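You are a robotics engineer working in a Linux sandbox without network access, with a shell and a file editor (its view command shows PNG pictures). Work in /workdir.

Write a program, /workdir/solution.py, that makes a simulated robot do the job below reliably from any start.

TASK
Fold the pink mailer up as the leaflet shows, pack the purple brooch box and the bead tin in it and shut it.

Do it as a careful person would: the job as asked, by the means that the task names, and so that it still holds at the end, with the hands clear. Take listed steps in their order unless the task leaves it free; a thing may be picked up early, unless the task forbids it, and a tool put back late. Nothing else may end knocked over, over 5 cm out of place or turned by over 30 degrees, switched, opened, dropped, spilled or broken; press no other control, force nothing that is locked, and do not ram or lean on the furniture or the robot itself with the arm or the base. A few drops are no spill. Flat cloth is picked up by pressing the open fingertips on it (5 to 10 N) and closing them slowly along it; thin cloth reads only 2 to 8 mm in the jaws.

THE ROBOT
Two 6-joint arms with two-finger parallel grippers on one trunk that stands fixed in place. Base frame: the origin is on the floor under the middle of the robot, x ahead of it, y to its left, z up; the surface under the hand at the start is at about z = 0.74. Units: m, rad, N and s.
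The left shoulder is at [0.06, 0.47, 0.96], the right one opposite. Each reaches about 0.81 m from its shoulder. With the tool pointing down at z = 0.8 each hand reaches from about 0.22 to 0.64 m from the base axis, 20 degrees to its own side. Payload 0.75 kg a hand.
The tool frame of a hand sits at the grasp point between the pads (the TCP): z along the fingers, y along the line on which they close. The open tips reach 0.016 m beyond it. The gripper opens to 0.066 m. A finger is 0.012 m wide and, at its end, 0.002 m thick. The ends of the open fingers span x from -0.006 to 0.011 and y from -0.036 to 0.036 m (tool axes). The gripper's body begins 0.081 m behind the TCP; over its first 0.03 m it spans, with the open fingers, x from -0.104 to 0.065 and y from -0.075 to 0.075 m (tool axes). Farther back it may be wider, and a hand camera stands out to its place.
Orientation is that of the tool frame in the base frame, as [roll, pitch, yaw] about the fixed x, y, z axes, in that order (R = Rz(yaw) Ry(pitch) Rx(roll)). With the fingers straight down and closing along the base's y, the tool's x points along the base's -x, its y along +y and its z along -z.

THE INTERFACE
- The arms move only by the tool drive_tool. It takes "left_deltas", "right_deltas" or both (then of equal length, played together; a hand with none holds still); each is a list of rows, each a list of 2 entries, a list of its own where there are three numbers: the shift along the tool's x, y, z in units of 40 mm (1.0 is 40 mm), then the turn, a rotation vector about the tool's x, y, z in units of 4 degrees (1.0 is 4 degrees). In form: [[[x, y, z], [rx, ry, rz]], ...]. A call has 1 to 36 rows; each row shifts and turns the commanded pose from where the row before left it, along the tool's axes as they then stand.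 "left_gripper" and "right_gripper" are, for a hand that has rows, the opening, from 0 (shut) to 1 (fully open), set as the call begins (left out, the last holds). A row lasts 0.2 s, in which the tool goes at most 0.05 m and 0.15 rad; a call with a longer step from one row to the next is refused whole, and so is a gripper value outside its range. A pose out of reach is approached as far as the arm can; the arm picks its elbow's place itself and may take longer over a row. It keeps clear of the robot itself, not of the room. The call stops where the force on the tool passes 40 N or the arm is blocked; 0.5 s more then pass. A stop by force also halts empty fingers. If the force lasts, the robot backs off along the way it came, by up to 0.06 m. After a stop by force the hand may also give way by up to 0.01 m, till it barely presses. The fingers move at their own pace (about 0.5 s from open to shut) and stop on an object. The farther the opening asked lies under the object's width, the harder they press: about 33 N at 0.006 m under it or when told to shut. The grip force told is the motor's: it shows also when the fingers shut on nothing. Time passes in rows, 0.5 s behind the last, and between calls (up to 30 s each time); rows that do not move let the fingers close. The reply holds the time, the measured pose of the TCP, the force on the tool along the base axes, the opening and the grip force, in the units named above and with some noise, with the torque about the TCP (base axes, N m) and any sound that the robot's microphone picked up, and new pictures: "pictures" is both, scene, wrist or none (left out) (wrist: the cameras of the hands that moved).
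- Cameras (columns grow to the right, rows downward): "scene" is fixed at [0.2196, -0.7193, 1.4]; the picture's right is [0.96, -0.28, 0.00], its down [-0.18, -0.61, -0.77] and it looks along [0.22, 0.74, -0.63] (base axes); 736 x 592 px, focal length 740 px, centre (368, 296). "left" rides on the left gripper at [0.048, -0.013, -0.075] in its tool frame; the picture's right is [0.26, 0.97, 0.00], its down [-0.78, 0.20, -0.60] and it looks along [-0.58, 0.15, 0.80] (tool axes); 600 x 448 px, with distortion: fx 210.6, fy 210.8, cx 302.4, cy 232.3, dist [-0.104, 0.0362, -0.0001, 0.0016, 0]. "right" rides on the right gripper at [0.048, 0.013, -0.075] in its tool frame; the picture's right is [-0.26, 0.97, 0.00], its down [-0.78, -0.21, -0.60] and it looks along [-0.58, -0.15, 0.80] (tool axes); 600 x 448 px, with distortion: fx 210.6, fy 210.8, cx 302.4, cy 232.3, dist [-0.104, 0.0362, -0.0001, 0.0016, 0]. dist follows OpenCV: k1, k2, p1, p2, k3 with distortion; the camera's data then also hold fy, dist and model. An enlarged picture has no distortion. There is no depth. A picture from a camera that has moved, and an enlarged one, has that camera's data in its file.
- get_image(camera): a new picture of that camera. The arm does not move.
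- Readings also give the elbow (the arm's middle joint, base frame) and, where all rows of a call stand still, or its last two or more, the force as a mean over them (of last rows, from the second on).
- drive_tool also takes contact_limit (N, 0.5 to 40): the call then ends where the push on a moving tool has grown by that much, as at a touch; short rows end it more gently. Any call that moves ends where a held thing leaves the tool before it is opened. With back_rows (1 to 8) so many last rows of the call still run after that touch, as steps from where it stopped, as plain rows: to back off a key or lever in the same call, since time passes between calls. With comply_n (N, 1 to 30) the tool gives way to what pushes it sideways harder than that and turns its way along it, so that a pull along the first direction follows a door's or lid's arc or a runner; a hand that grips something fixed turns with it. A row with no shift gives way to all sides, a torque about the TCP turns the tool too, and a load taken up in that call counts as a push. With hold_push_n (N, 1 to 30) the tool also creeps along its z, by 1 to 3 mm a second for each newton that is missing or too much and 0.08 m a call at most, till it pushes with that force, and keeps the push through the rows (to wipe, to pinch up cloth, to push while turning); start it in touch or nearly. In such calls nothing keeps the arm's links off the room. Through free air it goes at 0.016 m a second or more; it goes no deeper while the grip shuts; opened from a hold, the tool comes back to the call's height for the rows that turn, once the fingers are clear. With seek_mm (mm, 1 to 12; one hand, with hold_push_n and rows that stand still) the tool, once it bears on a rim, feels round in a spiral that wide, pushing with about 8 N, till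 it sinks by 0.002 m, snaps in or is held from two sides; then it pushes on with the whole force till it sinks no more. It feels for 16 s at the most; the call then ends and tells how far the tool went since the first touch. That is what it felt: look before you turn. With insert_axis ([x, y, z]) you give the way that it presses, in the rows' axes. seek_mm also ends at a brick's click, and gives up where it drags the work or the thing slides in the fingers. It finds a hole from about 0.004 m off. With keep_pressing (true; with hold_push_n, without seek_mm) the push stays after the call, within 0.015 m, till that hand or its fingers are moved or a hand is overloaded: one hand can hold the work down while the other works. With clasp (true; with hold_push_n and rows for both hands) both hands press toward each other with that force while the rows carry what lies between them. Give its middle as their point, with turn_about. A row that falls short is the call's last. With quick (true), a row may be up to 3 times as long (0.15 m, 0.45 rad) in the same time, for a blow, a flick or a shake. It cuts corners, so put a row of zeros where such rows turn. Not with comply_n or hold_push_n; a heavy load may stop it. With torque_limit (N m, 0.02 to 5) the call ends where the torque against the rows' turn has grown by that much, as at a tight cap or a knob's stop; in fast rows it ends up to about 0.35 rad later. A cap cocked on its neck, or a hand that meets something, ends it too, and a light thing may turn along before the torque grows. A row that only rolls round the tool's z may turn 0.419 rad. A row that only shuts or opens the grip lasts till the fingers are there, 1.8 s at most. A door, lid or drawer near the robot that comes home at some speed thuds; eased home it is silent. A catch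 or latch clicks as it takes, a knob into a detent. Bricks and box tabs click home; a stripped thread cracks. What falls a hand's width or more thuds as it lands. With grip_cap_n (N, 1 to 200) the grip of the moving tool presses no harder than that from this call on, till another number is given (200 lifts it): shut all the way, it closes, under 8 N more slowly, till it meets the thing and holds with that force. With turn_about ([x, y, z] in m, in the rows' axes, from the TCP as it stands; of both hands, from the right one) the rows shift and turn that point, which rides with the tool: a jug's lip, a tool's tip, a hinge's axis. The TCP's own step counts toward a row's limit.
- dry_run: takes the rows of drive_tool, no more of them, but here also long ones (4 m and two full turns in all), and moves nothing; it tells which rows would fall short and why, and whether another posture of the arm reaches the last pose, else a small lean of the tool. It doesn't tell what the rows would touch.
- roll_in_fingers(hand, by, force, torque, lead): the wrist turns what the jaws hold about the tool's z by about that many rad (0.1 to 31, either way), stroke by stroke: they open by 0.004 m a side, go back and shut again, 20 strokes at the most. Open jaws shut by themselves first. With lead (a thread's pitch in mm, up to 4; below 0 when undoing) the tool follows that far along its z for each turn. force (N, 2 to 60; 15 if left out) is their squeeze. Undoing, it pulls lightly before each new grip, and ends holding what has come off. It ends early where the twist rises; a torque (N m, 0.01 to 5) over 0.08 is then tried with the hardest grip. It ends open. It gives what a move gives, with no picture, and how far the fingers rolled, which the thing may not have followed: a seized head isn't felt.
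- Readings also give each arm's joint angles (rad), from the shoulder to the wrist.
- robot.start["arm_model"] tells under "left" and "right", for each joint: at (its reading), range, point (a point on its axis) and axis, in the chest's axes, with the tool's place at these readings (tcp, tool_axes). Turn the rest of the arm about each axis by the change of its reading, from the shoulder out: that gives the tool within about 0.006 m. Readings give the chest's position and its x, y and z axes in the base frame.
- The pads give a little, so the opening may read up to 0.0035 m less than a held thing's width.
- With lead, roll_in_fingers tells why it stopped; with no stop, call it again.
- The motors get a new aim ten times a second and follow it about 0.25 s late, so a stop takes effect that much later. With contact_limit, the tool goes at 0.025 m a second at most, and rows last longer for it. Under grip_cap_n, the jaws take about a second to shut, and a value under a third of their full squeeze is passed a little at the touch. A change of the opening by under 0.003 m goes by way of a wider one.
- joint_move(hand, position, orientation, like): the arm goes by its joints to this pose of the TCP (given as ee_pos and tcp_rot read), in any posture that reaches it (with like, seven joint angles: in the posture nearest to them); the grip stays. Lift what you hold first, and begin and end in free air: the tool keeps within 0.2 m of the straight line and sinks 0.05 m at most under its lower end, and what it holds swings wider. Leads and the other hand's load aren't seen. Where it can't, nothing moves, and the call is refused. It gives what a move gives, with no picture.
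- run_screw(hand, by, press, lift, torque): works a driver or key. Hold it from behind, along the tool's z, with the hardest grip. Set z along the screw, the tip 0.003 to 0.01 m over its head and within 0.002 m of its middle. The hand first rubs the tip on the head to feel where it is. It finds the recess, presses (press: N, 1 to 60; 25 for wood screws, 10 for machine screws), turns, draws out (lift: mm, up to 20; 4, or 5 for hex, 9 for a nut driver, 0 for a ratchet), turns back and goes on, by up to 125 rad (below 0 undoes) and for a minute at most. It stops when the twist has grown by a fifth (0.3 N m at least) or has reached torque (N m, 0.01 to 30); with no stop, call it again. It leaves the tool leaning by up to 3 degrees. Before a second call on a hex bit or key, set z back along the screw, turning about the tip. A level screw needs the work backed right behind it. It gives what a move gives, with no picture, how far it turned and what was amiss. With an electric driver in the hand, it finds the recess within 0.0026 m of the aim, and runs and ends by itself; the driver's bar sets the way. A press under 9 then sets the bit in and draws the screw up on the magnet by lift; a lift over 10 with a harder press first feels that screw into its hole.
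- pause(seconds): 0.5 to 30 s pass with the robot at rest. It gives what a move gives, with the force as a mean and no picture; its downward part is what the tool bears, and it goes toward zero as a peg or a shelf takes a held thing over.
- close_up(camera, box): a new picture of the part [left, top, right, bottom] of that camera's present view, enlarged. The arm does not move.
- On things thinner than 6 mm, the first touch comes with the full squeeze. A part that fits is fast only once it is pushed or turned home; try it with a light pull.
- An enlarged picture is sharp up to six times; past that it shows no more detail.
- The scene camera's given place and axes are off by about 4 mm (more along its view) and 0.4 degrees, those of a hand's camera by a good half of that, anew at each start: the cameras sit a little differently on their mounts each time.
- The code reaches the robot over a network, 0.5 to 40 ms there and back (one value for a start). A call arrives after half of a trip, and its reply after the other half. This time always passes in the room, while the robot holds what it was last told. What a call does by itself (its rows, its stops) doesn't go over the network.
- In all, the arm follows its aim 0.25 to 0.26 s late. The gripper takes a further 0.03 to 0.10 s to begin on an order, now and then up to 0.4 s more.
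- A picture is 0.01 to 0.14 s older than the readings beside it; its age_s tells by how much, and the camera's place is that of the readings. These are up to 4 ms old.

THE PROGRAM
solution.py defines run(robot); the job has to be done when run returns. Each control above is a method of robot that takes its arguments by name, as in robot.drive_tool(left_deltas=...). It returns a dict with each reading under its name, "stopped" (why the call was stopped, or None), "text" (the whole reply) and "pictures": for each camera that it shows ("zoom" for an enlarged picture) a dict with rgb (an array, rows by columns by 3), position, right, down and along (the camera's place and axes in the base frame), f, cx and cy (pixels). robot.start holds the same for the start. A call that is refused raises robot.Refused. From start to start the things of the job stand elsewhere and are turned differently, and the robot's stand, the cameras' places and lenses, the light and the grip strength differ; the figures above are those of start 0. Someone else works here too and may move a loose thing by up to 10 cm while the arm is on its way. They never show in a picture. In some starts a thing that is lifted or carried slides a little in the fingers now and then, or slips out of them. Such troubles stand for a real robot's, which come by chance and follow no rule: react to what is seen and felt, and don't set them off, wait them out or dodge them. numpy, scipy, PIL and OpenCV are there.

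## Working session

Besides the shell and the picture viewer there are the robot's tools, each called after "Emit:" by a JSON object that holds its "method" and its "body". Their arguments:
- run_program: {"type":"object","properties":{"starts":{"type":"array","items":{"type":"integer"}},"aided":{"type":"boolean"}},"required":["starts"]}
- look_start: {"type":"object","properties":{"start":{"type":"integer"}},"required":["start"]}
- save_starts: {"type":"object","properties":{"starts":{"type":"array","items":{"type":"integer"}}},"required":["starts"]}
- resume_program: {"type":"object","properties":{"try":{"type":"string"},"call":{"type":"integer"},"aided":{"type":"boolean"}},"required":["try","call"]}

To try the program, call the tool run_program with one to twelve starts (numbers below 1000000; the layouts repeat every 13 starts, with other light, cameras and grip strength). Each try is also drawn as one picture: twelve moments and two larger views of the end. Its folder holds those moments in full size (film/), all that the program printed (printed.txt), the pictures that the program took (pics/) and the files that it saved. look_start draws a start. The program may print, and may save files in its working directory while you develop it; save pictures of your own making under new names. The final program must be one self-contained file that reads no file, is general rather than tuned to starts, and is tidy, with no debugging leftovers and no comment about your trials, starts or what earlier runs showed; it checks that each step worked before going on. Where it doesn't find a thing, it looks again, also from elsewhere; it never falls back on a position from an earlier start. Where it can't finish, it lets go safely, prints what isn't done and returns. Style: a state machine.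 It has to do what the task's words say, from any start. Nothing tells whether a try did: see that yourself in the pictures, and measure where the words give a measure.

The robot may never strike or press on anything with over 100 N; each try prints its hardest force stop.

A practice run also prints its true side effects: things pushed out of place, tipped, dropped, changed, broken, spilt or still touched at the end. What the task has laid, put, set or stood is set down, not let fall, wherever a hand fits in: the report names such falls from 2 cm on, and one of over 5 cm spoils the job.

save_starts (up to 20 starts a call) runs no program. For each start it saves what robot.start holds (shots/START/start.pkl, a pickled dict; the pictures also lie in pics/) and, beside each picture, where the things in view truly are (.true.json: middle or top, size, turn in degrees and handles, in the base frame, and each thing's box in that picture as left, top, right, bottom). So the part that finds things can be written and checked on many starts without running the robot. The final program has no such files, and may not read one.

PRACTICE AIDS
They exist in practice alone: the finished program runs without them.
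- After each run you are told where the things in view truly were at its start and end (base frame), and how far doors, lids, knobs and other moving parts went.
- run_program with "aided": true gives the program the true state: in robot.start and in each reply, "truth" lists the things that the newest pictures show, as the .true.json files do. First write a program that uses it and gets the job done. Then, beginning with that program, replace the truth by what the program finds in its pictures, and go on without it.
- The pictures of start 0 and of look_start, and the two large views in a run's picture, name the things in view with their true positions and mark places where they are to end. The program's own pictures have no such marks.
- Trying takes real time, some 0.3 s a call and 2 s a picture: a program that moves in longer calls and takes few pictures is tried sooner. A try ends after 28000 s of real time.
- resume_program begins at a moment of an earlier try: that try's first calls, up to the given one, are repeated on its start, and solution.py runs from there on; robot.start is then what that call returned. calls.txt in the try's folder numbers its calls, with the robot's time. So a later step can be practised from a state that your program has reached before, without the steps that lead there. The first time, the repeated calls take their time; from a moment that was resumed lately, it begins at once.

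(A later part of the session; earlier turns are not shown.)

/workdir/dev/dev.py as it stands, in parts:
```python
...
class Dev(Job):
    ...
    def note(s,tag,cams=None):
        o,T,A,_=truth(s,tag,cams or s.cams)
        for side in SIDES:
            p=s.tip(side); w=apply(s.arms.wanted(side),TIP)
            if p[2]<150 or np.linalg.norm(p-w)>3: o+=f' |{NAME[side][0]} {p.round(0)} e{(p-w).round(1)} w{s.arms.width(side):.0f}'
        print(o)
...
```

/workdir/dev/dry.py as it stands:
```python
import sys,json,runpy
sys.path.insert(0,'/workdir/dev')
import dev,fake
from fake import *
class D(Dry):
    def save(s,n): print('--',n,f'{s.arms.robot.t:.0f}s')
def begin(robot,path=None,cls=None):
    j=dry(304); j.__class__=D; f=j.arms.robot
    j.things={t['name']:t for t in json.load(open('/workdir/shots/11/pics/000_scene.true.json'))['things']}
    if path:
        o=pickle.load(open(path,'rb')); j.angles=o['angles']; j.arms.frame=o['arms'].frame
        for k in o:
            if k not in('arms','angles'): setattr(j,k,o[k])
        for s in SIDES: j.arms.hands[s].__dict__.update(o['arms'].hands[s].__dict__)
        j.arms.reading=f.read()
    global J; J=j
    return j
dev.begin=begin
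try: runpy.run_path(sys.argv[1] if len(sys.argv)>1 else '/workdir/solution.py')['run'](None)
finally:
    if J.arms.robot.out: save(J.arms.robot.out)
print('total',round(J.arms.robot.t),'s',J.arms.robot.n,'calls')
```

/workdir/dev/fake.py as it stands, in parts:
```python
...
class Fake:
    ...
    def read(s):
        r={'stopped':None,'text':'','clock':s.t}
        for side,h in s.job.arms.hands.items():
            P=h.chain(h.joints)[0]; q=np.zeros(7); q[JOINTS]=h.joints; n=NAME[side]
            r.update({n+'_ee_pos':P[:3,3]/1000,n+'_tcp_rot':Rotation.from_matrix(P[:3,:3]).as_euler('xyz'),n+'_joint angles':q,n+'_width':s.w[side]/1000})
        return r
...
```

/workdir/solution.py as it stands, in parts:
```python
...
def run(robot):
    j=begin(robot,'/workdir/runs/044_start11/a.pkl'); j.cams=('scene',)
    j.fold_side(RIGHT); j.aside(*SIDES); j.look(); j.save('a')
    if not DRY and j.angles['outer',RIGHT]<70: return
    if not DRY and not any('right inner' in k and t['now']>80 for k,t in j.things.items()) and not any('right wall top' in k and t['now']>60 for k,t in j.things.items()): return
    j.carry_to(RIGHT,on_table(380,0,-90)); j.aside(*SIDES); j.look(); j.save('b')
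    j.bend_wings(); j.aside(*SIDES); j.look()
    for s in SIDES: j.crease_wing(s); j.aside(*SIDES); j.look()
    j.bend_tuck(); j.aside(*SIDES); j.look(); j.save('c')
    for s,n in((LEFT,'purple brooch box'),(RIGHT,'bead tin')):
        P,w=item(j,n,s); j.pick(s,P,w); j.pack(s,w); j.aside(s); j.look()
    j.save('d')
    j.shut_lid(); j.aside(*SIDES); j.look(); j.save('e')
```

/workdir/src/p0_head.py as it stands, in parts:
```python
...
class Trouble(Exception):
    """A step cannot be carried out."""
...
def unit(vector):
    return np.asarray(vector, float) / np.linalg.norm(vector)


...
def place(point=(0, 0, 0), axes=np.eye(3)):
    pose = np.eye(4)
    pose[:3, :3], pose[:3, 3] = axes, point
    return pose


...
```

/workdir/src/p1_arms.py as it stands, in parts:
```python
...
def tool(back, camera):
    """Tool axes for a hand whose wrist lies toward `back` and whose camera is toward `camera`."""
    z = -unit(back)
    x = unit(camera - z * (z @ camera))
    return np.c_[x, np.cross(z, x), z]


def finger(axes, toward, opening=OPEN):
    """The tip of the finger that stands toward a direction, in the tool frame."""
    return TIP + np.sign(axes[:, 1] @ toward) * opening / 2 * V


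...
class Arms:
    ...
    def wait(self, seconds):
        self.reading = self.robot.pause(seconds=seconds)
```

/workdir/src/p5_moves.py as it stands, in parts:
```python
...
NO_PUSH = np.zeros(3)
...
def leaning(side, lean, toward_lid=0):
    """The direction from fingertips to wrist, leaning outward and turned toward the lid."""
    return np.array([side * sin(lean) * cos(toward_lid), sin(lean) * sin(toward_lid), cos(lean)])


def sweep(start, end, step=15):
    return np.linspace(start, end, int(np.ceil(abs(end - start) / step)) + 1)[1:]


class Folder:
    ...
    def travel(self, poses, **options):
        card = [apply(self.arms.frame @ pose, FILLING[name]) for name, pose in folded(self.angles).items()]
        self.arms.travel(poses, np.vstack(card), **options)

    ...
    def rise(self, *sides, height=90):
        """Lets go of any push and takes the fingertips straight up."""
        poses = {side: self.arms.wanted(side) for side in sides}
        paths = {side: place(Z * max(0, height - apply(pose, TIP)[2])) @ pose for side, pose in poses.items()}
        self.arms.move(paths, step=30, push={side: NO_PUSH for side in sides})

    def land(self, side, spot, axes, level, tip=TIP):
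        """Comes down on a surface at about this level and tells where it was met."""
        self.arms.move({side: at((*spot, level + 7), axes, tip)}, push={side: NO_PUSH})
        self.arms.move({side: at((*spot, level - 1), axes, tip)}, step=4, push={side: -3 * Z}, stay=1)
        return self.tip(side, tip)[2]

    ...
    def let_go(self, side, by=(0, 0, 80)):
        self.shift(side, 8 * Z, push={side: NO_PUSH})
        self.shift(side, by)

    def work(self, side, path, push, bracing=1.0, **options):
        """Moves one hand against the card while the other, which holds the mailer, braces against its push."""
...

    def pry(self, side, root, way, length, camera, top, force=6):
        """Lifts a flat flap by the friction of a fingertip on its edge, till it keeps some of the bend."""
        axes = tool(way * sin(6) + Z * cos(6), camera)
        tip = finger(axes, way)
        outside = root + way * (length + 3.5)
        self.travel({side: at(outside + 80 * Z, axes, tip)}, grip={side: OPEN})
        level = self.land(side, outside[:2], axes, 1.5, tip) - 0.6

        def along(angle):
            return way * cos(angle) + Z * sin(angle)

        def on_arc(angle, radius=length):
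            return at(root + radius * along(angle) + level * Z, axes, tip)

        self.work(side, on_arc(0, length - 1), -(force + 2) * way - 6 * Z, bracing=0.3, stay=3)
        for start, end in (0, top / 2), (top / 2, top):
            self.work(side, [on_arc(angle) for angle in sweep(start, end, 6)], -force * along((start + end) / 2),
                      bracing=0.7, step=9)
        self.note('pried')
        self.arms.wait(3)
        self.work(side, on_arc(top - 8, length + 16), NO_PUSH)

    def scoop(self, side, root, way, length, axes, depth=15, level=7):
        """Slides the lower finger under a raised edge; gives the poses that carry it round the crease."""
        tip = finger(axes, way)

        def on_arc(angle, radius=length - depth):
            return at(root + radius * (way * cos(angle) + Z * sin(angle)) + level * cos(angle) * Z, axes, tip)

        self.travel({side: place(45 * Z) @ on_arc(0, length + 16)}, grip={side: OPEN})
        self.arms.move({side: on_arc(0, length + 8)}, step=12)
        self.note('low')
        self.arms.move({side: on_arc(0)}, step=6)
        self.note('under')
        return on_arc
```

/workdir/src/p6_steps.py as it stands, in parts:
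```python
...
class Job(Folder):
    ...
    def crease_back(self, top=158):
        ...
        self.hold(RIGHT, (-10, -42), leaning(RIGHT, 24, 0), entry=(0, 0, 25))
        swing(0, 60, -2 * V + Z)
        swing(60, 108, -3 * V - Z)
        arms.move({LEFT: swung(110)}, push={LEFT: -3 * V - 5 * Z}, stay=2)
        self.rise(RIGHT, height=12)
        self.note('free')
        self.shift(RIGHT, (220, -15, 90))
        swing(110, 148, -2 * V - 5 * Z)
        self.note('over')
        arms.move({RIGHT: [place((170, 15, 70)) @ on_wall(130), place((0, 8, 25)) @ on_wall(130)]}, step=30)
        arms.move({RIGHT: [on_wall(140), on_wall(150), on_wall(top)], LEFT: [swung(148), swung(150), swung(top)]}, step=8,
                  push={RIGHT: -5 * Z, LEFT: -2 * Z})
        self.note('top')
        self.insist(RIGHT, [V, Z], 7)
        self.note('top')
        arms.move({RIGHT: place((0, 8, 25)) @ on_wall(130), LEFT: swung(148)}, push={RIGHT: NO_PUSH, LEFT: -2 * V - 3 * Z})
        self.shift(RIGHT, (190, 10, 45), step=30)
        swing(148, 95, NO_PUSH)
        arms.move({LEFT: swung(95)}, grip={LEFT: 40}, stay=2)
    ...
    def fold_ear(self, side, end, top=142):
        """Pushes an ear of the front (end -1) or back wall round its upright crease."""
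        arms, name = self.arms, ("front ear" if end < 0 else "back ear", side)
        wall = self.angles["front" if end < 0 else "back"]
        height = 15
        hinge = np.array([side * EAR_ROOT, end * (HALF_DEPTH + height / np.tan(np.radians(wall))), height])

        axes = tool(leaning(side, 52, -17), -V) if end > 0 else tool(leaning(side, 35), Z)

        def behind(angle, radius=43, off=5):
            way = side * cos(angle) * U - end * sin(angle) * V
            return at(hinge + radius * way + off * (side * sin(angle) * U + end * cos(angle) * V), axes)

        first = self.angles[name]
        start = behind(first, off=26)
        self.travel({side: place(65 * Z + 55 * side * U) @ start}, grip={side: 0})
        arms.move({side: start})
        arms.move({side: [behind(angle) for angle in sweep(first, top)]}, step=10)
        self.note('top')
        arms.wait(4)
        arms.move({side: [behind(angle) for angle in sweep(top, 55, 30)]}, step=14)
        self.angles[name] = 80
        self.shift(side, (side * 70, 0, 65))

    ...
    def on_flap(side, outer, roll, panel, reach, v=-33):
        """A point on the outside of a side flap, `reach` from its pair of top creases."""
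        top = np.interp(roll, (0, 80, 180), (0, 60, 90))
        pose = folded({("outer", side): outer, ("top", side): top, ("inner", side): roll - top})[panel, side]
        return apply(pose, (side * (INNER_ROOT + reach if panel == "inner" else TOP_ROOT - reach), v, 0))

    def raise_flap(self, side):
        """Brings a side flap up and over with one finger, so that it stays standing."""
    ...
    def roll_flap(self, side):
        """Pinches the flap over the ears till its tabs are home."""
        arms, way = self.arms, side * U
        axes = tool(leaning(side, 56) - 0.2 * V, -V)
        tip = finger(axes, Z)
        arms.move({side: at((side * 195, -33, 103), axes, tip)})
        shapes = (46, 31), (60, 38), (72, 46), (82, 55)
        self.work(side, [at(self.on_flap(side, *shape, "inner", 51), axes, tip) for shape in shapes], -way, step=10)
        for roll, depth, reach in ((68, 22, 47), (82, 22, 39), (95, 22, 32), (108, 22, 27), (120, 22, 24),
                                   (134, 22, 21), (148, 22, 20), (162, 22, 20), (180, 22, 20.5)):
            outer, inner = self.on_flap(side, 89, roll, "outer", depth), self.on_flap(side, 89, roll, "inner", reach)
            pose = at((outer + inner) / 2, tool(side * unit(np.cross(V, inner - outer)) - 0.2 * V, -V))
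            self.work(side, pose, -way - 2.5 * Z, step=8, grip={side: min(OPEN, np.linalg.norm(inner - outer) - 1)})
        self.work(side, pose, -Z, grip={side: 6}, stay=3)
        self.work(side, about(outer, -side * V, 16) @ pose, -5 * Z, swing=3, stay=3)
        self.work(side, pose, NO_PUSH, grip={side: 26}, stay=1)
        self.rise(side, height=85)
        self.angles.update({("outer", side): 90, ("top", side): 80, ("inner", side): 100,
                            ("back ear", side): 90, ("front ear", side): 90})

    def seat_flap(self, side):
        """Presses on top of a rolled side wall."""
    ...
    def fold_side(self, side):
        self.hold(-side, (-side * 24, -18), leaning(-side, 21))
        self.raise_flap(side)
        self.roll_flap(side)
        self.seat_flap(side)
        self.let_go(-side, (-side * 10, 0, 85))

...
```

Emit:
{"method": "resume_program", "body": {"try": "044_start11", "call": 321, "aided": true}}

```text
start 11: the program ran to its end; ended at 595 s after 52 calls; force stops 0; side effects: none; picture: runs/047_start11/film.png
truly, at the start (base frame, m): pink mailer middle [0.304, 0.0, 0.741], turned -88.0 degrees; purple brooch box middle [0.402, 0.331, 0.749], turned -103.0 degrees; pink mailer inside top [0.308, 0.001, 0.743], turned -88.0 degrees; bead tin middle [0.474, -0.226, 0.748], turned 56.0 degrees; pink mailer right outer wall middle [0.31, -0.128, 0.741], turned to 0.0 degrees (shut 90.0, open 0.0); pink mailer right wall top middle [0.311, -0.162, 0.741], turned to 0.0 degrees (shut 90.0, open 0.0); pink mailer right back ear middle [0.4, -0.118, 0.741], turned to 0.0 degrees (shut 90.0, open 0.0); pink mailer right inner wall middle [0.313, -0.196, 0.741], turned to 0.0 degrees (shut 90.0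, open 0.0); pink mailer right front ear middle [0.219, -0.126, 0.741], turned to -0.0 degrees (shut 90.0, open 0.0); pink mailer left back ear middle [0.39, 0.126, 0.741], turned to 0.0 degrees (shut 90.0, open 0.0); pink mailer left inner wall middle [0.296, 0.196, 0.741], turned to 0.0 degrees (shut 90.0, open 0.0); pink mailer left wall top middle [0.297, 0.163, 0.741], turned to 0.0 degrees (shut 90.0, open 0.0); pink mailer back wall middle [0.397, 0.004, 0.741], turned to -0.0 degrees (shut 90.0, open 0.0); pink mailer left outer wall middle [0.299, 0.129, 0.741], turned to 0.0 degrees (shut 90.0, open 0.0); pink mailer right lid wing middle [0.493, -0.101, 0.741], turned to 0.0 degrees (shut 90.0, open 0.0); pink mailer front wall middle [0.213, -0.004, 0.741], turned to 0.0 degrees (shut 90.0, open 0.0)
truly, at the end (base frame, m): pink mailer middle [0.417, 0.008, 0.741], turned -88.0 degrees; purple brooch box middle [0.402, 0.331, 0.749], turned -103.0 degrees; pink mailer inside top [0.421, 0.009, 0.743], turned -88.0 degrees; bead tin middle [0.397, -0.424, 0.748], turned 0.0 degrees; pink mailer right inner wall middle [0.421, -0.108, 0.807], turned to 74.6 degrees (shut 90.0, open 0.0); pink mailer left lid wing middle [0.485, 0.12, 0.863], turned to 3.6 degrees (shut 90.0, open 0.0); pink mailer left wall top middle [0.414, 0.104, 0.803], turned to 81.4 degrees (shut 90.0, open 0.0); pink mailer right lid wing middle [0.493, -0.099, 0.863], turned to 0.1 degrees (shut 90.0, open 0.0); pink mailer right wall top middle [0.421, -0.133, 0.789], turned to 28.2 degrees (shut 90.0, open 0.0); pink mailer left front ear middle [0.378, 0.102, 0.773], turned to 89.5 degrees (shut 90.0, open 0.0); pink mailer right front ear middle [0.383, -0.092, 0.773], turned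 to 81.4 degrees (shut 90.0, open 0.0); pink mailer tuck flap middle [0.498, 0.011, 0.948], turned to 0.1 degrees (shut 90.0, open 0.0); pink mailer left inner wall middle [0.415, 0.1, 0.774], turned to 97.9 degrees (shut 90.0, open 0.0); pink mailer left outer wall middle [0.414, 0.107, 0.772], turned to 89.6 degrees (shut 90.0, open 0.0); pink mailer right outer wall middle [0.421, -0.111, 0.764], turned to 45.8 degrees (shut 90.0, open 0.0); pink mailer lid middle [0.49, 0.011, 0.862], turned to -0.0 degrees (shut 90.0, open 0.0)
truly, parts that move: pink mailer right outer wall turns from 90 (shut) to 0 (open) degrees: 0 at the start, 0 to 91 on the way, 45.8 at the end; pink mailer right wall top turns from 90 (shut) to 0 (open) degrees: 0 at the start, 0 to 59.4 on the way, 28.2 at the end; pink mailer right back ear turns from 90 (shut) to 0 (open) degrees: 0 at the start, 0 to 97 on the way, 81.5 at the end; pink mailer right inner wall turns from 90 (shut) to 0 (open) degrees: 0 at the start, -0.2 to 135.3 on the way, 74.6 at the end; pink mailer right front ear turns from 90 (shut) to 0 (open) degrees: -0 at the start, -0 to 97 on the way, 81.4 at the end; pink mailer left back ear turns from 90 (shut) to 0 (open) degrees: 0 at the start, 0 to 89.5 on the way, 89.5 at the end; pink mailer left inner wall turns from 90 (shut) to 0 (open) degrees: 0 at the start, 0 to 97.9 on the way, 97.9 at the end; pink mailer left wall top turns from 90 (shut) to 0 (open) degrees: 0 at the start, 0 to 81.4 on the way, 81.4 at the end
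[333 535s] pried: M=417,6,-88 bw=84 fw=84 lbe=90 lfe=90 liw=98 low=90 lwt=81 rbe=83 rfe=81 riw=46 rwt=17 |l [-26. -18.   5.] e[-2.2 -0.3 -0.3] w0 |r [163.  -2.  59.] e[-3.2  2.3  4.5] w66
[338 543s] low: M=417,6,-88 bw=84 fw=84 lbe=90 lfe=90 liw=98 low=90 lwt=81 rbe=83 rfe=81 riw=22 rwt=3 |l [-26. -18.   5.] e[-2.2 -0.2 -0.3] w0 |r [205.  -5.  33.] e[-2.7 -0.8  1. ] w66
[340 544s] under: M=417,6,-88 bw=84 fw=84 lbe=90 lfe=90 liw=98 low=90 lwt=81 rbe=83 rfe=81 riw=22 rwt=3 |l [-26. -18.   5.] e[-2.3 -0.2 -0.3] w0 |r [182.  -6.  32.] e[-2.4 -2.2  0.6] w66
[342 549s] over: M=417,6,-88 bw=84 fw=84 lbe=90 lfe=90 liw=98 low=90 lwt=81 rfe=87 riw=58 rwt=17 |l [-26. -18.   5.] e[-2.3 -0.3 -0.4] w0 |r [ 54.  -6. 118.] e[-3.6 -2.3  3. ] w66
[365 582s] seated 68.3: M=417,8,-88 bw=85 fw=85 lbe=90 lfe=90 liw=98 low=90 lwt=81 rbe=82 rfe=82 riw=89 row=47 rwt=31 |l [-28. -18.   5.] e[-4.   0.3 -0.1] w0 |r [ 92. -13.  68.] e[ 0.3 -1.4  0.6] w0
[373 594s] look: M=417,8,-88 fw=85 lfe=90 liw=98 llw=4 low=90 lwt=81 rfe=81 riw=75 row=46 rwt=28
SAVED a call 373
```

```bash
cd /workdir; awk '$1>=342 && $1<=366' runs/047_start11/log.txt | sed 's/ l p.*|//' ; grep -n "STOPPED\|>>" runs/047_start11/printed.txt; ls runs/047_start11/film; echo; awk '$1>=288 && $1<=312' runs/044_start11/log.txt | sed 's/|.*//'; grep -v "^SAVED" runs/044_start11/printed.txt | tail -22 | cut -c1-200
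```

```text
343 554s r p[411 -58 130] F[-6 -5 4] q[ 40 27 105 82 27 -27] w65.7
344 556s r p[ 416 -184 167] F[ 9 6 -5] q[ 23 13 120 76 39 -33] w65.8
345 557s r p[ 389 -217 89] F[3 1 4] q[ 17 24 131 103 48 -70] w65.8
346 561s r p[386 -91 90] F[-7 -8 6] q[ 37 30 119 116 37 -65] w65.8
347 562s r p[388 -82 80] F[-2 -5 -4] q[ 41 28 113 93 23 -40] w65.8
348 563s r p[389 -82 76] F[-2 -6 1] q[ 43 28 110 69 19 -16] w55.3
349 564s r p[388 -84 68] F[-2 -7 7] q[ 44 29 108 51 18 2] w45.1
350 565s r p[386 -86 64] F[-4 -7 4] q[ 45 30 106 36 20 16] w40.4
351 565s r p[385 -87 62] F[-7 -6 4] q[ 46 30 105 26 21 25] w31.1
352 567s r p[385 -89 60] F[-7 -8 5] q[ 47 30 104 21 22 30] w25.5
353 568s r p[384 -90 58] F[-4 -6 6] q[ 47 31 102 12 25 38] w18.7
354 569s r p[384 -90 58] F[-6 -9 4] q[49 32 99 3 30 47] w16.7
355 570s r p[384 -90 57] F[-5 -7 5] q[50 33 96 -3 36 52] w12.6
356 572s r p[383 -90 57] F[ 0 -1 -5] q[50 33 95 -4 37 52] w10.7
357 574s r p[383 -88 56] F[ -9 -12 10] q[ 55 40 82 -15 58 61] w9.2
358 575s r p[382 -87 63] F[ 8 11 -1] q[51 33 96 -4 37 53] w26.3
359 576s r p[383 -92 105] F[ 0 0 -7] q[50 28 94 -3 43 52] w26.0
360 578s r p[402 -86 101] F[ -7 -10 0] q[51 32 88 -9 47 56] w0.1
361 578s r p[403 -87 91] F[3 1 5] q[ 51 33 89 -10 46 56] w0.1
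362 580s r p[403 -86 84] F[-5 -6 11] q[ 51 33 89 -10 45 56] w0.1
363 581s r p[402 -87 84] F[ 3 3 13] q[ 51 34 89 -10 45 57] w0.1
364 582s r p[403 -88 83] F[ 1 2 16] q[ 51 34 89 -10 45 56] w0.1
366 583s r p[403 -87 112] F[-1 -1 -8] q[51 31 88 -9 49 55] w0.1
00_510s.png
01_535s.png
02_535s.png
03_543s.png
04_544s.png
05_549s.png
06_549s.png
07_578s.png
08_582s.png
09_594s.png
10_594s.png
11_595s.png

292 451s l p[369 110 107] F[-7 9 1] q[ 56 30 91 -19 57 83] w40.1 
293 452s l p[382 113 56] F[-3 4 3] q[ 54 36 91 -21 51 84] w40.1 
294 454s l p[382 113 55] F[-7 9 3] q[ 54 36 91 -21 51 84] w8.4 
295 455s l p[393 105 54] F[-3 2 4] q[ 53 36 91 -19 47 68] w8.3 
296 457s l p[394 104 55] F[ 1 -3 2] q[ 53 36 91 -19 46 67] w40.3 
297 458s l p[379 103 110] F[ 8 -10 -5] q[ 55 29 92 -18 52 67] w40.3 
298 464s l p[335 138 228] F[ 7 -8 0] q[ 54 1 112 -13 41 -112] w66.0 
302 471s l p[396 44 102] F[-8 10 1] q[ 47 36 81 16 49 110] w0.0 
303 472s l p[398 39 89] F[-9 9 1] q[ 47 39 79 18 50 129] w0.0 
304 474s l p[400 38 23] F[ 1 -2 3] q[ 47 46 81 21 41 125] w0.0 
305 475s l p[399 39 16] F[-2 3 11] q[ 47 46 81 22 41 124] w0.0 
306 476s l p[399 40 16] F[ 4 -4 21] q[ 47 47 80 22 41 124] w0.0 
307 484s l p[399 40 16] F[ 4 -2 22] q[ 47 47 80 22 41 124] w0.0 
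308 485s l p[399 40 16] F[ 3 -2 22] q[ 47 47 80 22 41 124] w0.0 
309 487s l p[399 40 16] F[ 2 -3 23] q[ 47 47 80 22 41 124] w0.0 
311 492s l p[399 40 16] F[ 2 -2 22] q[ 47 47 80 22 41 124] w0.0 
[413 645s] pinched: M=431,54,-123 tilt84 bw=84 fw=87 l=-84 lbe=90 lfe=90 liw=98 low=90 lwt=81 rbe=83 rfe=79 rlw=36 |l [-54.  69. 135.] e[-1.5 -0.  -0.9] w17 |r [ 52.  69. 136.] e[-0.   0.5  0.4] w17
[415 650s] pinched: M=431,54,-123 tilt84 bw=84 fw=87 l=-84 lbe=90 lfe=90 liw=98 low=90 lwt=81 rbe=83 rfe=79 rlw=36 |l [-53.  69. 135.] e[-1.   0.4 -0.8] w17 |r [ 51.  70. 137.] e[-0.8  1.1  0.7] w17
[422 662s] look: M=431,55,-123 tilt84 bw=84 fw=87 l=-84 lbe=90 lfe=90 liw=98 low=90 lwt=81 rbe=83 rfe=79 rlw=36
Traceback (most recent call last):
  File "solution.py", line 10, in run
    j.bend_tuck(); j.aside(*SIDES); j.look(); j.save('d')
    ~~~~~~~~~~~^^
  File "/workdir/src/p6_steps.py", line 278, in bend_tuck
    arms.travel({side: place(side * 85 * U) @ held(first, 10)}, grip={side: 44})
    ~~~~~~~~~~~^^^^^^^^^^^^^^^^^^^^^^^^^^^^^^^^^^^^^^^^^^^^^^^^^^^^^^^^^^^^^^^^^
  File "/workdir/src/p1_arms.py", line 156, in travel
    ends = {side: self.hands[side].posture(self.frame @ pose) for side, pose in poses.items()}
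                  ~~~~~~~~~~~~~~~~~~~~~~~~^^^^^^^^^^^^^^^^^^^
  File "/workdir/src/p1_arms.py", line 92, in posture
    joints = self.invert(pose, USUAL_JOINTS)
  File "/workdir/src/p1_arms.py", line 71, in invert
    raise Trouble(f"the {self.name} hand cannot reach its place")
lib.Trouble: the right hand cannot reach its place
```

View /workdir/runs/047_start11/film.png

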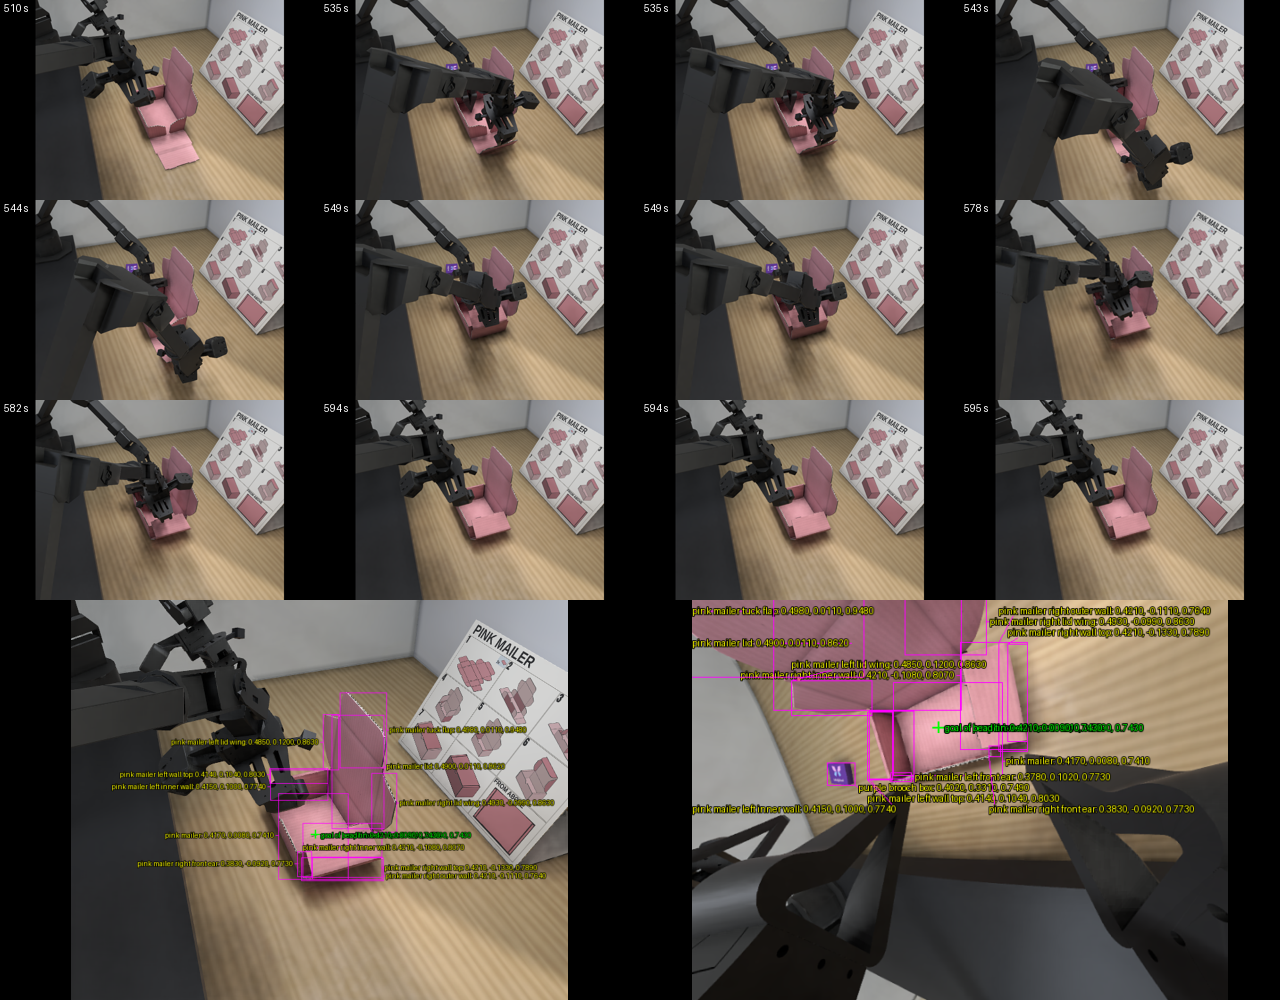

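```bash
cd /workdir; python3 - <<'E'
p='src/p6_steps.py'; s=open(p).read()
a=s.index("        for roll, depth, reach in"); b=s.index("        self.work(side, pose, NO_PUSH, grip={side: 26}")
s=s[:a]+'''        stages = ((68, 22, 47, 2), (82, 22, 39, 2), (95, 20, 30, 2), (108, 18, 23, 2), (120, 16, 18, 2), (134, 18, 20, 6),
                  (148, 23, 24, 8), (160, 28, 29, 8), (170, 33, 34, 9), (180, 38, 39, 10))
        for roll, depth, reach, down in stages:
            outer, inner = self.on_flap(side, 89, roll, "outer", depth), self.on_flap(side, 89, roll, "inner", reach)
            pose = at((outer + inner) / 2, tool(side * unit(np.cross(V, inner - outer)) - 0.2 * V, -V))
            self.work(side, pose, -way - down * Z, step=8, grip={side: min(OPEN, np.linalg.norm(inner - outer) - 1)})
            if roll>100: self.note(f'roll {roll}')
        self.work(side, place(-4 * Z) @ pose, -14 * Z, grip={side: 7}, step=2, stay=2)
        self.note('home')
'''+s[b:]
s=s.replace("        self.raise_flap(side)\n        self.roll_flap(side)","        self.raise_flap(side)\n        self.save(f'r{side}')\n        self.roll_flap(side)")
s=s.replace("        self.note('over')\n        arms.wait(4)\n        self.work(side, [place(12","        arms.wait(4)\n        self.work(side, [place(12")
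open(p,'w').write(s)
p='src/p5_moves.py'; s=open(p).read()
for t in ("pried","low","under"): s=s.replace(f"        self.note('{t}')\n","")
open(p,'w').write(s)
E
python3 dev/dry.py | tail -1
```

```text
total 333 s 154 calls
```

Emit:
{"method": "resume_program", "body": {"try": "044_start11", "call": 321, "aided": true}}

```text
start 11: the program ran to its end; ended at 593 s after 56 calls; force stops 0; side effects: none; picture: runs/048_start11/film.png
truly, at the start (base frame, m): pink mailer middle [0.304, 0.0, 0.741], turned -88.0 degrees; purple brooch box middle [0.402, 0.331, 0.749], turned -103.0 degrees; pink mailer inside top [0.308, 0.001, 0.743], turned -88.0 degrees; bead tin middle [0.474, -0.226, 0.748], turned 56.0 degrees; pink mailer right outer wall middle [0.31, -0.128, 0.741], turned to 0.0 degrees (shut 90.0, open 0.0); pink mailer right wall top middle [0.311, -0.162, 0.741], turned to 0.0 degrees (shut 90.0, open 0.0); pink mailer right back ear middle [0.4, -0.118, 0.741], turned to 0.0 degrees (shut 90.0, open 0.0); pink mailer right inner wall middle [0.313, -0.196, 0.741], turned to 0.0 degrees (shut 90.0, open 0.0); pink mailer right front ear middle [0.219, -0.126, 0.741], turned to -0.0 degrees (shut 90.0, open 0.0); pink mailer left back ear middle [0.39, 0.126, 0.741], turned to 0.0 degrees (shut 90.0, open 0.0); pink mailer left inner wall middle [0.296, 0.196, 0.741], turned to 0.0 degrees (shut 90.0, open 0.0); pink mailer left wall top middle [0.297, 0.163, 0.741], turned to 0.0 degrees (shut 90.0, open 0.0); pink mailer back wall middle [0.397, 0.004, 0.741], turned to -0.0 degrees (shut 90.0, open 0.0); pink mailer left outer wall middle [0.299, 0.129, 0.741], turned to 0.0 degrees (shut 90.0, open 0.0); pink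 mailer right lid wing middle [0.493, -0.101, 0.741], turned to 0.0 degrees (shut 90.0, open 0.0); pink mailer front wall middle [0.213, -0.004, 0.741], turned to 0.0 degrees (shut 90.0, open 0.0)
truly, at the end (base frame, m): pink mailer middle [0.416, 0.005, 0.741], turned -89.0 degrees; purple brooch box middle [0.402, 0.331, 0.749], turned -103.0 degrees; pink mailer inside top [0.42, 0.005, 0.743], turned -89.0 degrees; bead tin middle [0.397, -0.424, 0.748], turned 0.0 degrees; pink mailer left lid wing middle [0.487, 0.116, 0.863], turned to 3.6 degrees (shut 90.0, open 0.0); pink mailer left wall top middle [0.414, 0.1, 0.803], turned to 81.4 degrees (shut 90.0, open 0.0); pink mailer right lid wing middle [0.492, -0.103, 0.863], turned to 0.1 degrees (shut 90.0, open 0.0); pink mailer right front ear middle [0.378, -0.102, 0.773], turned to 65.1 degrees (shut 90.0, open 0.0); pink mailer left front ear middle [0.377, 0.099, 0.773], turned to 89.5 degrees (shut 90.0, open 0.0); pink mailer tuck flap middle [0.499, 0.006, 0.948], turned to 0.1 degrees (shut 90.0, open 0.0); pink mailer left outer wall middle [0.414, 0.103, 0.772], turned to 89.6 degrees (shut 90.0, open 0.0); pink mailer left inner wall middle [0.414, 0.096, 0.774], turned to 97.9 degrees (shut 90.0, open 0.0); pink mailer lid middle [0.49, 0.006, 0.862], turned to -0.0 degrees (shut 90.0, open 0.0); pink mailer right back ear middle [0.455, -0.093, 0.773], turned to 83.4 degrees (shut 90.0, open 0.0); pink mailer left back ear middle [0.451, 0.101, 0.773], turned to 89.5 degrees (shut 90.0, open 0.0); pink mailer front wall middle [0.351, 0.004, 0.772], turned to 83.9 degrees (shut 90.0, open 0.0)
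truly, parts that move: pink mailer right outer wall turns from 90 (shut) to 0 (open) degrees: 0 at the start, 0 to 0.1 on the way, 0 at the end; pink mailer right wall top turns from 90 (shut) to 0 (open) degrees: 0 at the start, 0 to 0.4 on the way, 0 at the end; pink mailer right back ear turns from 90 (shut) to 0 (open) degrees: 0 at the start, 0 to 83.5 on the way, 83.4 at the end; pink mailer right inner wall turns from 90 (shut) to 0 (open) degrees: 0 at the start, -0.1 to 0 on the way, -0 at the end; pink mailer right front ear turns from 90 (shut) to 0 (open) degrees: -0 at the start, -0 to 98.8 on the way, 65.1 at the end; pink mailer left back ear turns from 90 (shut) to 0 (open) degrees: 0 at the start, 0 to 89.5 on the way, 89.5 at the end; pink mailer left inner wall turns from 90 (shut) to 0 (open) degrees: 0 at the start, 0 to 97.9 on the way, 97.9 at the end; pink mailer left wall top turns from 90 (shut) to 0 (open) degrees: 0 at the start, 0 to 81.4 on the way, 81.4 at the end
SAVED r1 call 340
[347 564s] roll 108: M=416,4,-89 bw=84 fw=84 lbe=90 lfe=90 liw=98 low=90 lwt=81 rbe=83 rfe=96 |l [-26. -18.   5.] e[-2.4 -0.2 -0.2] w0 |r [ 84. -35.  55.] e[-1.3 -2.5  2.7] w32
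[349 566s] roll 120: M=416,4,-89 bw=84 fw=84 lbe=90 lfe=90 liw=98 low=90 lwt=81 rbe=83 rfe=94 |l [-26. -18.   5.] e[-2.4 -0.3 -0.2] w0 |r [ 88. -36.  52.] e[-0.9 -3.3  0.5] w25
[351 567s] roll 134: M=416,4,-89 bw=84 fw=84 lbe=90 lfe=90 liw=98 low=90 lwt=81 rbe=83 rfe=85 |l [-26. -18.   5.] e[-2.4 -0.3 -0.2] w0 |r [ 92. -39.  39.] e[ 2.9 -5.9 -8.6] w23
[353 568s] roll 148: M=416,4,-89 bw=84 fw=84 lbe=90 lfe=90 liw=98 low=90 lwt=81 rbe=83 rfe=82 |l [-26. -18.   5.] e[-2.4 -0.3 -0.2] w0 |r [ 93. -40.  32.] e[  4.   -7.1 -10. ] w22
[355 569s] roll 160: M=416,4,-89 bw=84 fw=84 lbe=90 lfe=90 liw=98 low=90 lwt=81 rbe=83 rfe=84 |l [-26. -18.   5.] e[-2.4 -0.3 -0.2] w0 |r [ 93. -40.  26.] e[ 2.8 -7.1 -9.7] w19
[357 570s] roll 170: M=416,4,-89 bw=84 fw=84 lbe=90 lfe=90 liw=98 low=90 lwt=81 rbe=83 rfe=83 |l [-26. -18.   5.] e[-2.4 -0.3 -0.2] w0 |r [ 96. -40.  19.] e[  3.3  -6.9 -10.8] w15
[359 571s] roll 180: M=416,4,-89 bw=84 fw=84 lbe=90 lfe=90 liw=98 low=90 lwt=81 rbe=83 rfe=88 |l [-26. -18.   5.] e[-2.4 -0.3 -0.2] w0 |r [ 98. -36.  15.] e[ 2.4 -2.9 -9.4] w8
[361 573s] home: M=416,4,-89 bw=84 fw=84 lbe=90 lfe=90 liw=98 low=90 lwt=81 rbe=83 rfe=89 |l [-26. -18.   5.] e[-2.4 -0.2 -0.1] w0 |r [ 97. -34.  13.] e[ 2.2 -1.4 -6.5] w8
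[369 581s] seated 61.2: M=416,4,-89 bw=84 fw=84 lbe=90 lfe=90 liw=98 low=90 lwt=81 rbe=83 rfe=63 |l [-27. -18.   5.] e[-2.5 -0.3 -0.1] w0 |r [102. -21.  42.] e[  9.7  -8.7 -18.3] w0
[377 593s] look: M=416,5,-89 bw=84 fw=84 lbe=90 lfe=90 liw=98 llw=4 low=90 lwt=81 rbe=83 rfe=65
SAVED a call 377
```

```bash
cd /workdir; for r in 046 047 048; do echo $r; awk '$1>=322 && $1<=334' runs/${r}_start11/log.txt | sed 's/ l p.*|//' ; done; sed -n 326,334p runs/048_start11/calls.txt | cut -c1-200
```

```text
046
322 518s r p[ 338 -125 235] F[ 2 3 -3] q[ 55 1 110 -12 40 -116] w66.1
323 519s r p[ 338 -124 236] F[ 3 2 -3] q[ 55 1 110 -12 40 -116] w66.1
324 520s r p[ 338 -124 236] F[ 2 2 -2] q[ 55 1 110 -12 40 -116] w66.1
325 521s r p[ 338 -124 236] F[ 2 2 -2] q[ 55 1 110 -12 40 -116] w66.1
326 522s r p[ 338 -124 236] F[ 2 3 -3] q[ 55 1 110 -12 40 -116] w66.1
327 528s r p[ 416 -189 101] F[-6 -5 1] q[36 27 96 7 54 30] w66.1
328 529s r p[ 418 -187 30] F[3 1 4] q[36 35 97 8 45 29] w66.1
329 530s r p[ 416 -189 20] F[-2 -1 9] q[36 36 98 8 43 28] w66.1
330 532s r p[ 418 -189 20] F[-14 -20 17] q[36 37 97 8 44 31] w66.1
332 533s r p[ 420 -186 41] F[-2 -9 -7] q[36 34 96 7 46 30] w66.1
334 536s r p[ 421 -200 74] F[ 1 -8 8] q[ 21 27 122 95 38 -59] w66.1
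047
322 518s r p[ 338 -125 235] F[ 2 3 -3] q[ 55 1 110 -12 40 -116] w66.1
323 519s r p[ 338 -124 236] F[ 3 2 -3] q[ 55 1 110 -12 40 -116] w66.1
324 520s r p[ 338 -124 236] F[ 2 2 -2] q[ 55 1 110 -12 40 -116] w66.1
325 521s r p[ 338 -124 236] F[ 2 2 -2] q[ 55 1 110 -12 40 -116] w66.1
326 522s r p[ 338 -124 236] F[ 2 3 -3] q[ 55 1 110 -12 40 -116] w66.1
327 528s r p[ 416 -190 100] F[-9 -6 1] q[36 27 96 7 54 30] w66.1
328 529s r p[ 418 -188 31] F[2 1 4] q[36 35 97 8 45 29] w66.1
329 530s r p[ 416 -190 20] F[-2 -2 10] q[36 36 97 8 44 28] w66.1
330 532s r p[ 418 -189 20] F[-12 -18 17] q[36 37 97 8 44 31] w66.1
331 533s r p[ 420 -181 50] F[-1 -9 -5] q[36 34 96 7 48 31] w66.1
332 535s r p[ 419 -157 75] F[-3 -6 -1] q[39 33 91 6 52 34] w66.1
334 538s r p[ 419 -155 76] F[-1 -4 -2] q[39 32 91 6 52 34] w66.1
048
322 518s r p[ 338 -125 235] F[ 2 3 -3] q[ 55 1 110 -12 40 -116] w66.1
323 519s r p[ 338 -124 236] F[ 3 2 -3] q[ 55 1 110 -12 40 -116] w66.1
324 520s r p[ 338 -124 236] F[ 2 2 -2] q[ 55 1 110 -12 40 -116] w66.1
325 521s r p[ 338 -124 236] F[ 2 2 -2] q[ 55 1 110 -12 40 -116] w66.1
326 522s r p[ 338 -124 236] F[ 1 3 -2] q[ 55 1 110 -12 40 -116] w66.1
327 528s r p[ 416 -189 101] F[-9 -6 0] q[36 27 96 7 54 30] w66.1
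328 529s r p[ 418 -188 31] F[2 1 4] q[36 35 97 8 45 29] w66.1
329 530s r p[ 417 -188 23] F[-6 -4 13] q[36 36 97 8 43 29] w66.1
330 532s r p[ 418 -179 23] F[ -5 -10 10] q[37 36 96 8 43 30] w66.1
331 533s r p[ 412 -163 56] F[ 0 0 -8] q[39 33 95 8 47 31] w66.1
332 535s r p[ 411 -149 73] F[-2 -2 -6] q[40 33 92 7 52 34] w66.1
333 538s r p[ 411 -148 74] F[-1 0 -5] q[40 33 91 7 52 34] w66.1
334 539s r p[ 417 -175 84] F[10 8 -4] q[37 30 94 7 52 32] w66.1
326 522.4 s drive_tool
327 528.1 s drive_tool
328 529.4 s drive_tool
329 530.5 s drive_tool
330 531.8 s drive_tool
331 533.4 s drive_tool
332 534.9 s drive_tool
333 538.4 s pause
334 539.1 s drive_tool
```

```bash
cd /workdir; python3 - <<'E'
p='src/p5_moves.py'; s=open(p).read()
a=s.index('    def pry('); b=s.index('    def scoop(')
s=s[:a]+'''    def pry(self, side, root, way, length, camera, top, force=6):
        """Lifts a flat flap by the friction of a fingertip on its edge, till it keeps some of the bend."""
        axes = tool(way * sin(6) + Z * cos(6), camera)
        tip = finger(axes, way)

        def along(angle):
            return way * cos(angle) + Z * sin(angle)

        def on_arc(angle, radius=length):
            return at(root + radius * along(angle) + level * Z, axes, tip)

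        def on_edge(angle):
            print('   edge', angle, (self.tip(side, tip) - root - level * Z) @ along(angle) - length)
            return (self.tip(side, tip) - root - level * Z) @ along(angle) > length - 6

        for margin in 7, 10, 13:
            outside = root + way * (length + margin)
            self.travel({side: at(outside + 70 * Z, axes, tip)}, grip={side: OPEN})
            level = self.land(side, outside[:2], axes, 1.5, tip) - 0.6
            self.work(side, on_arc(0, length + 2), -2 * way - 4 * Z, bracing=0, step=3)
            self.work(side, on_arc(0, length - 1), -(force + 2) * way - 5 * Z, bracing=0.3, stay=3)
            angle = 0
            while on_edge(angle) and angle < top:
                self.work(side, [on_arc(step) for step in sweep(angle, angle + top / 2, 6)],
                          -force * along(angle + top / 4), bracing=0.7, step=9)
                angle += top / 2
            if on_edge(angle):
                self.arms.wait(3)
                return self.work(side, on_arc(top - 8, length + 16), NO_PUSH)
            self.work(side, on_arc(max(angle, 15), length + 16), NO_PUSH)
        raise Trouble("the edge of a flap slips from the fingertip")

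'''+s[b:]
open(p,'w').write(s)
E
python3 dev/dry.py | tail -1
```

```text
total 334 s 155 calls
```

Emit:
{"method": "resume_program", "body": {"try": "044_start11", "call": 321, "aided": true}}

```text
start 11: the program ran to its end; ended at 595 s after 58 calls; force stops 0; side effects: none; picture: runs/049_start11/film.png
truly, at the start (base frame, m): pink mailer middle [0.304, 0.0, 0.741], turned -88.0 degrees; purple brooch box middle [0.402, 0.331, 0.749], turned -103.0 degrees; pink mailer inside top [0.308, 0.001, 0.743], turned -88.0 degrees; bead tin middle [0.474, -0.226, 0.748], turned 56.0 degrees; pink mailer right outer wall middle [0.31, -0.128, 0.741], turned to 0.0 degrees (shut 90.0, open 0.0); pink mailer right wall top middle [0.311, -0.162, 0.741], turned to 0.0 degrees (shut 90.0, open 0.0); pink mailer right back ear middle [0.4, -0.118, 0.741], turned to 0.0 degrees (shut 90.0, open 0.0); pink mailer right inner wall middle [0.313, -0.196, 0.741], turned to 0.0 degrees (shut 90.0, open 0.0); pink mailer right front ear middle [0.219, -0.126, 0.741], turned to -0.0 degrees (shut 90.0, open 0.0); pink mailer left back ear middle [0.39, 0.126, 0.741], turned to 0.0 degrees (shut 90.0, open 0.0); pink mailer left inner wall middle [0.296, 0.196, 0.741], turned to 0.0 degrees (shut 90.0, open 0.0); pink mailer left wall top middle [0.297, 0.163, 0.741], turned to 0.0 degrees (shut 90.0, open 0.0); pink mailer back wall middle [0.397, 0.004, 0.741], turned to -0.0 degrees (shut 90.0, open 0.0); pink mailer left outer wall middle [0.299, 0.129, 0.741], turned to 0.0 degrees (shut 90.0, open 0.0); pink mailer right lid wing middle [0.493, -0.101, 0.741], turned to 0.0 degrees (shut 90.0, open 0.0); pink mailer front wall middle [0.213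, -0.004, 0.741], turned to 0.0 degrees (shut 90.0, open 0.0)
truly, at the end (base frame, m): pink mailer middle [0.417, 0.008, 0.741], turned -88.0 degrees; purple brooch box middle [0.402, 0.331, 0.749], turned -103.0 degrees; pink mailer inside top [0.421, 0.008, 0.743], turned -88.0 degrees; bead tin middle [0.397, -0.424, 0.748], turned 0.0 degrees; pink mailer right inner wall middle [0.421, -0.108, 0.809], turned to 49.8 degrees (shut 90.0, open 0.0); pink mailer left lid wing middle [0.485, 0.12, 0.863], turned to 3.6 degrees (shut 90.0, open 0.0); pink mailer left wall top middle [0.414, 0.103, 0.803], turned to 81.3 degrees (shut 90.0, open 0.0); pink mailer right lid wing middle [0.494, -0.099, 0.863], turned to 0.1 degrees (shut 90.0, open 0.0); pink mailer right wall top middle [0.422, -0.133, 0.789], turned to 49.9 degrees (shut 90.0, open 0.0); pink mailer left front ear middle [0.377, 0.102, 0.773], turned to 89.5 degrees (shut 90.0, open 0.0); pink mailer right front ear middle [0.383, -0.092, 0.773], turned to 81.4 degrees (shut 90.0, open 0.0); pink mailer tuck flap middle [0.499, 0.011, 0.948], turned to 0.1 degrees (shut 90.0, open 0.0); pink mailer left inner wall middle [0.414, 0.099, 0.774], turned to 98.0 degrees (shut 90.0, open 0.0); pink mailer left outer wall middle [0.414, 0.106, 0.772], turned to 89.6 degrees (shut 90.0, open 0.0); pink mailer right outer wall middle [0.421, -0.112, 0.763], turned to 45.6 degrees (shut 90.0, open 0.0); pink mailer lid middle [0.49, 0.01, 0.862], turned to 0.0 degrees (shut 90.0, open 0.0)
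truly, parts that move: pink mailer right outer wall turns from 90 (shut) to 0 (open) degrees: 0 at the start, 0 to 90.9 on the way, 45.6 at the end; pink mailer right wall top turns from 90 (shut) to 0 (open) degrees: 0 at the start, 0 to 90.4 on the way, 49.9 at the end; pink mailer right back ear turns from 90 (shut) to 0 (open) degrees: 0 at the start, 0 to 95.7 on the way, 84 at the end; pink mailer right inner wall turns from 90 (shut) to 0 (open) degrees: 0 at the start, -0.1 to 95 on the way, 49.8 at the end; pink mailer right front ear turns from 90 (shut) to 0 (open) degrees: -0 at the start, -0 to 95.7 on the way, 81.4 at the end; pink mailer left back ear turns from 90 (shut) to 0 (open) degrees: 0 at the start, 0 to 89.5 on the way, 89.5 at the end; pink mailer left inner wall turns from 90 (shut) to 0 (open) degrees: 0 at the start, 0 to 98 on the way, 98 at the end; pink mailer left wall top turns from 90 (shut) to 0 (open) degrees: 0 at the start, 0 to 81.4 on the way, 81.3 at the end
   edge 0 1.251308273005506
   edge 27.5 1.9869462833814424
   edge 55.0 0.8090991013603315
   edge 55.0 0.8090991013603315
SAVED r1 call 341
[348 566s] roll 108: M=417,8,-88 bw=84 fw=84 lbe=90 lfe=90 liw=98 low=90 lwt=81 rbe=90 rfe=90 riw=28 row=90 rwt=67 |l [-28. -18.   5.] e[-4.1 -0.2 -0.4] w0 |r [ 87. -26.  59.] e[1.  6.7 6.6] w33
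[349] STOPPED stopped in row 1 (right hand): the held thing left the tool; the commanded pose is now the
[351 568s] roll 120: M=417,8,-88 bw=84 fw=84 lbe=90 lfe=90 liw=98 low=90 lwt=81 rbe=90 rfe=90 riw=25 row=90 rwt=84 |l [-28. -18.   5.] e[-4.1 -0.1 -0.4] w0 |r [ 90. -27.  55.] e[1.7 6.  3.2] w29
[353 569s] roll 134: M=417,8,-88 bw=84 fw=84 lbe=90 lfe=90 liw=98 low=90 lwt=81 rbe=90 rfe=90 riw=46 row=90 rwt=89 |l [-28. -18.   5.] e[-4.1 -0.  -0.4] w0 |r [ 90. -30.  48.] e[1.4 2.8 0.1] w26
[355 571s] roll 148: M=417,8,-88 bw=84 fw=84 lbe=90 lfe=90 liw=98 low=90 lwt=81 rbe=89 rfe=89 riw=67 row=89 rwt=90 |l [-28. -18.   5.] e[-4.1 -0.  -0.4] w0 |r [ 90. -38.  34.] e[ 1.  -5.2 -7.8] w22
[357 571s] roll 160: M=417,8,-88 bw=84 fw=84 lbe=90 lfe=90 liw=98 low=90 lwt=81 rbe=90 rfe=89 riw=73 row=89 rwt=90 |l [-28. -18.   5.] e[-4.2  0.1 -0.5] w0 |r [ 91. -38.  33.] e[ 0.5 -5.  -2.8] w18
[359 573s] roll 170: M=417,8,-88 bw=84 fw=84 lbe=90 lfe=90 liw=98 low=90 lwt=81 rbe=90 rfe=90 riw=79 row=90 rwt=85 |l [-28. -18.   5.] e[-4.1  0.1 -0.5] w0 |r [ 90. -39.  28.] e[-2.  -5.5 -1.9] w19
[361 573s] roll 180: M=417,8,-88 bw=84 fw=84 lbe=90 lfe=90 liw=98 low=90 lwt=81 rbe=92 rfe=92 riw=94 row=91 rwt=75 |l [-28. -18.   5.] e[-4.2  0.2 -0.6] w0 |r [ 92. -38.  27.] e[-3.6 -5.5  2.7] w16
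[363 575s] home: M=417,8,-88 bw=84 fw=84 lbe=90 lfe=90 liw=98 low=90 lwt=81 rbe=92 rfe=92 riw=95 row=91 rwt=74 |l [-28. -18.   5.] e[-4.2  0.3 -0.5] w0 |r [ 92. -38.  27.] e[-3.6 -5.2  6.6] w16
[371 583s] seated 68.3: M=417,8,-88 bw=84 fw=85 lbe=90 lfe=90 liw=98 low=90 lwt=81 rbe=84 rfe=81 riw=61 row=45 rwt=58 |l [-28. -18.   5.] e[-4.  -0.  -0.4] w0 |r [ 95. -12.  68.] e[3.2 0.1 0.6] w0
[379 595s] look: M=417,8,-88 fw=85 lfe=90 liw=98 llw=4 low=90 lwt=81 rfe=81 riw=50 row=46 rwt=50
SAVED a call 379
```

```bash
cd /workdir; python3 - <<'E'
p='src/p6_steps.py'; s=open(p).read()
a=s.index("        stages = ((68, 22, 47, 2)"); b=s.index("        self.rise(side, height=85)")
s=s[:a]+'''        for roll, depth, reach, down in ((68, 22, 47, 2), (82, 22, 39, 2), (95, 20, 30, 2), (108, 18, 23, 2),
                                         (120, 17, 19, 2), (134, 19, 21, 5), (148, 24, 25, 5)):
            outer, inner = self.on_flap(side, 89, roll, "outer", depth), self.on_flap(side, 89, roll, "inner", reach)
            pose = at((outer + inner) / 2, tool(side * unit(np.cross(V, inner - outer)) - 0.2 * V, -V))
            self.work(side, pose, -way - down * Z, step=8, grip={side: min(OPEN, np.linalg.norm(inner - outer) - 1)})

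        def pinch(width, lean, down, opening, **options):
            pose = at((side * (99.7 - width / 2), -33, 26), tool(leaning(side, lean) - 0.2 * V, -V))
            self.work(side, pose, -down * Z, step=5, swing=3, grip={side: opening}, **options)
            self.note(f'pinch {width} {lean}')

        pinch(21, 0, 4, 21)
        pinch(10, 8, 0, 5, stay=2)
        pinch(10, -5, 8, 7, stay=2)
        pinch(10, 0, 0, 26, stay=1)
'''+s[b:]
s=s.replace("        self.save(f'r{side}')\n","")
open(p,'w').write(s)
p='solution.py'; s=open(p).read()
s=s.replace("044_start11/a.pkl","049_start11/r1.pkl").replace("j.fold_side(RIGHT);","j.roll_flap(RIGHT); j.seat_flap(RIGHT); j.let_go(LEFT,(-10,0,85));")
open(p,'w').write(s)
E
python3 dev/dry.py | tail -1
```

```text
total 290 s 134 calls
```

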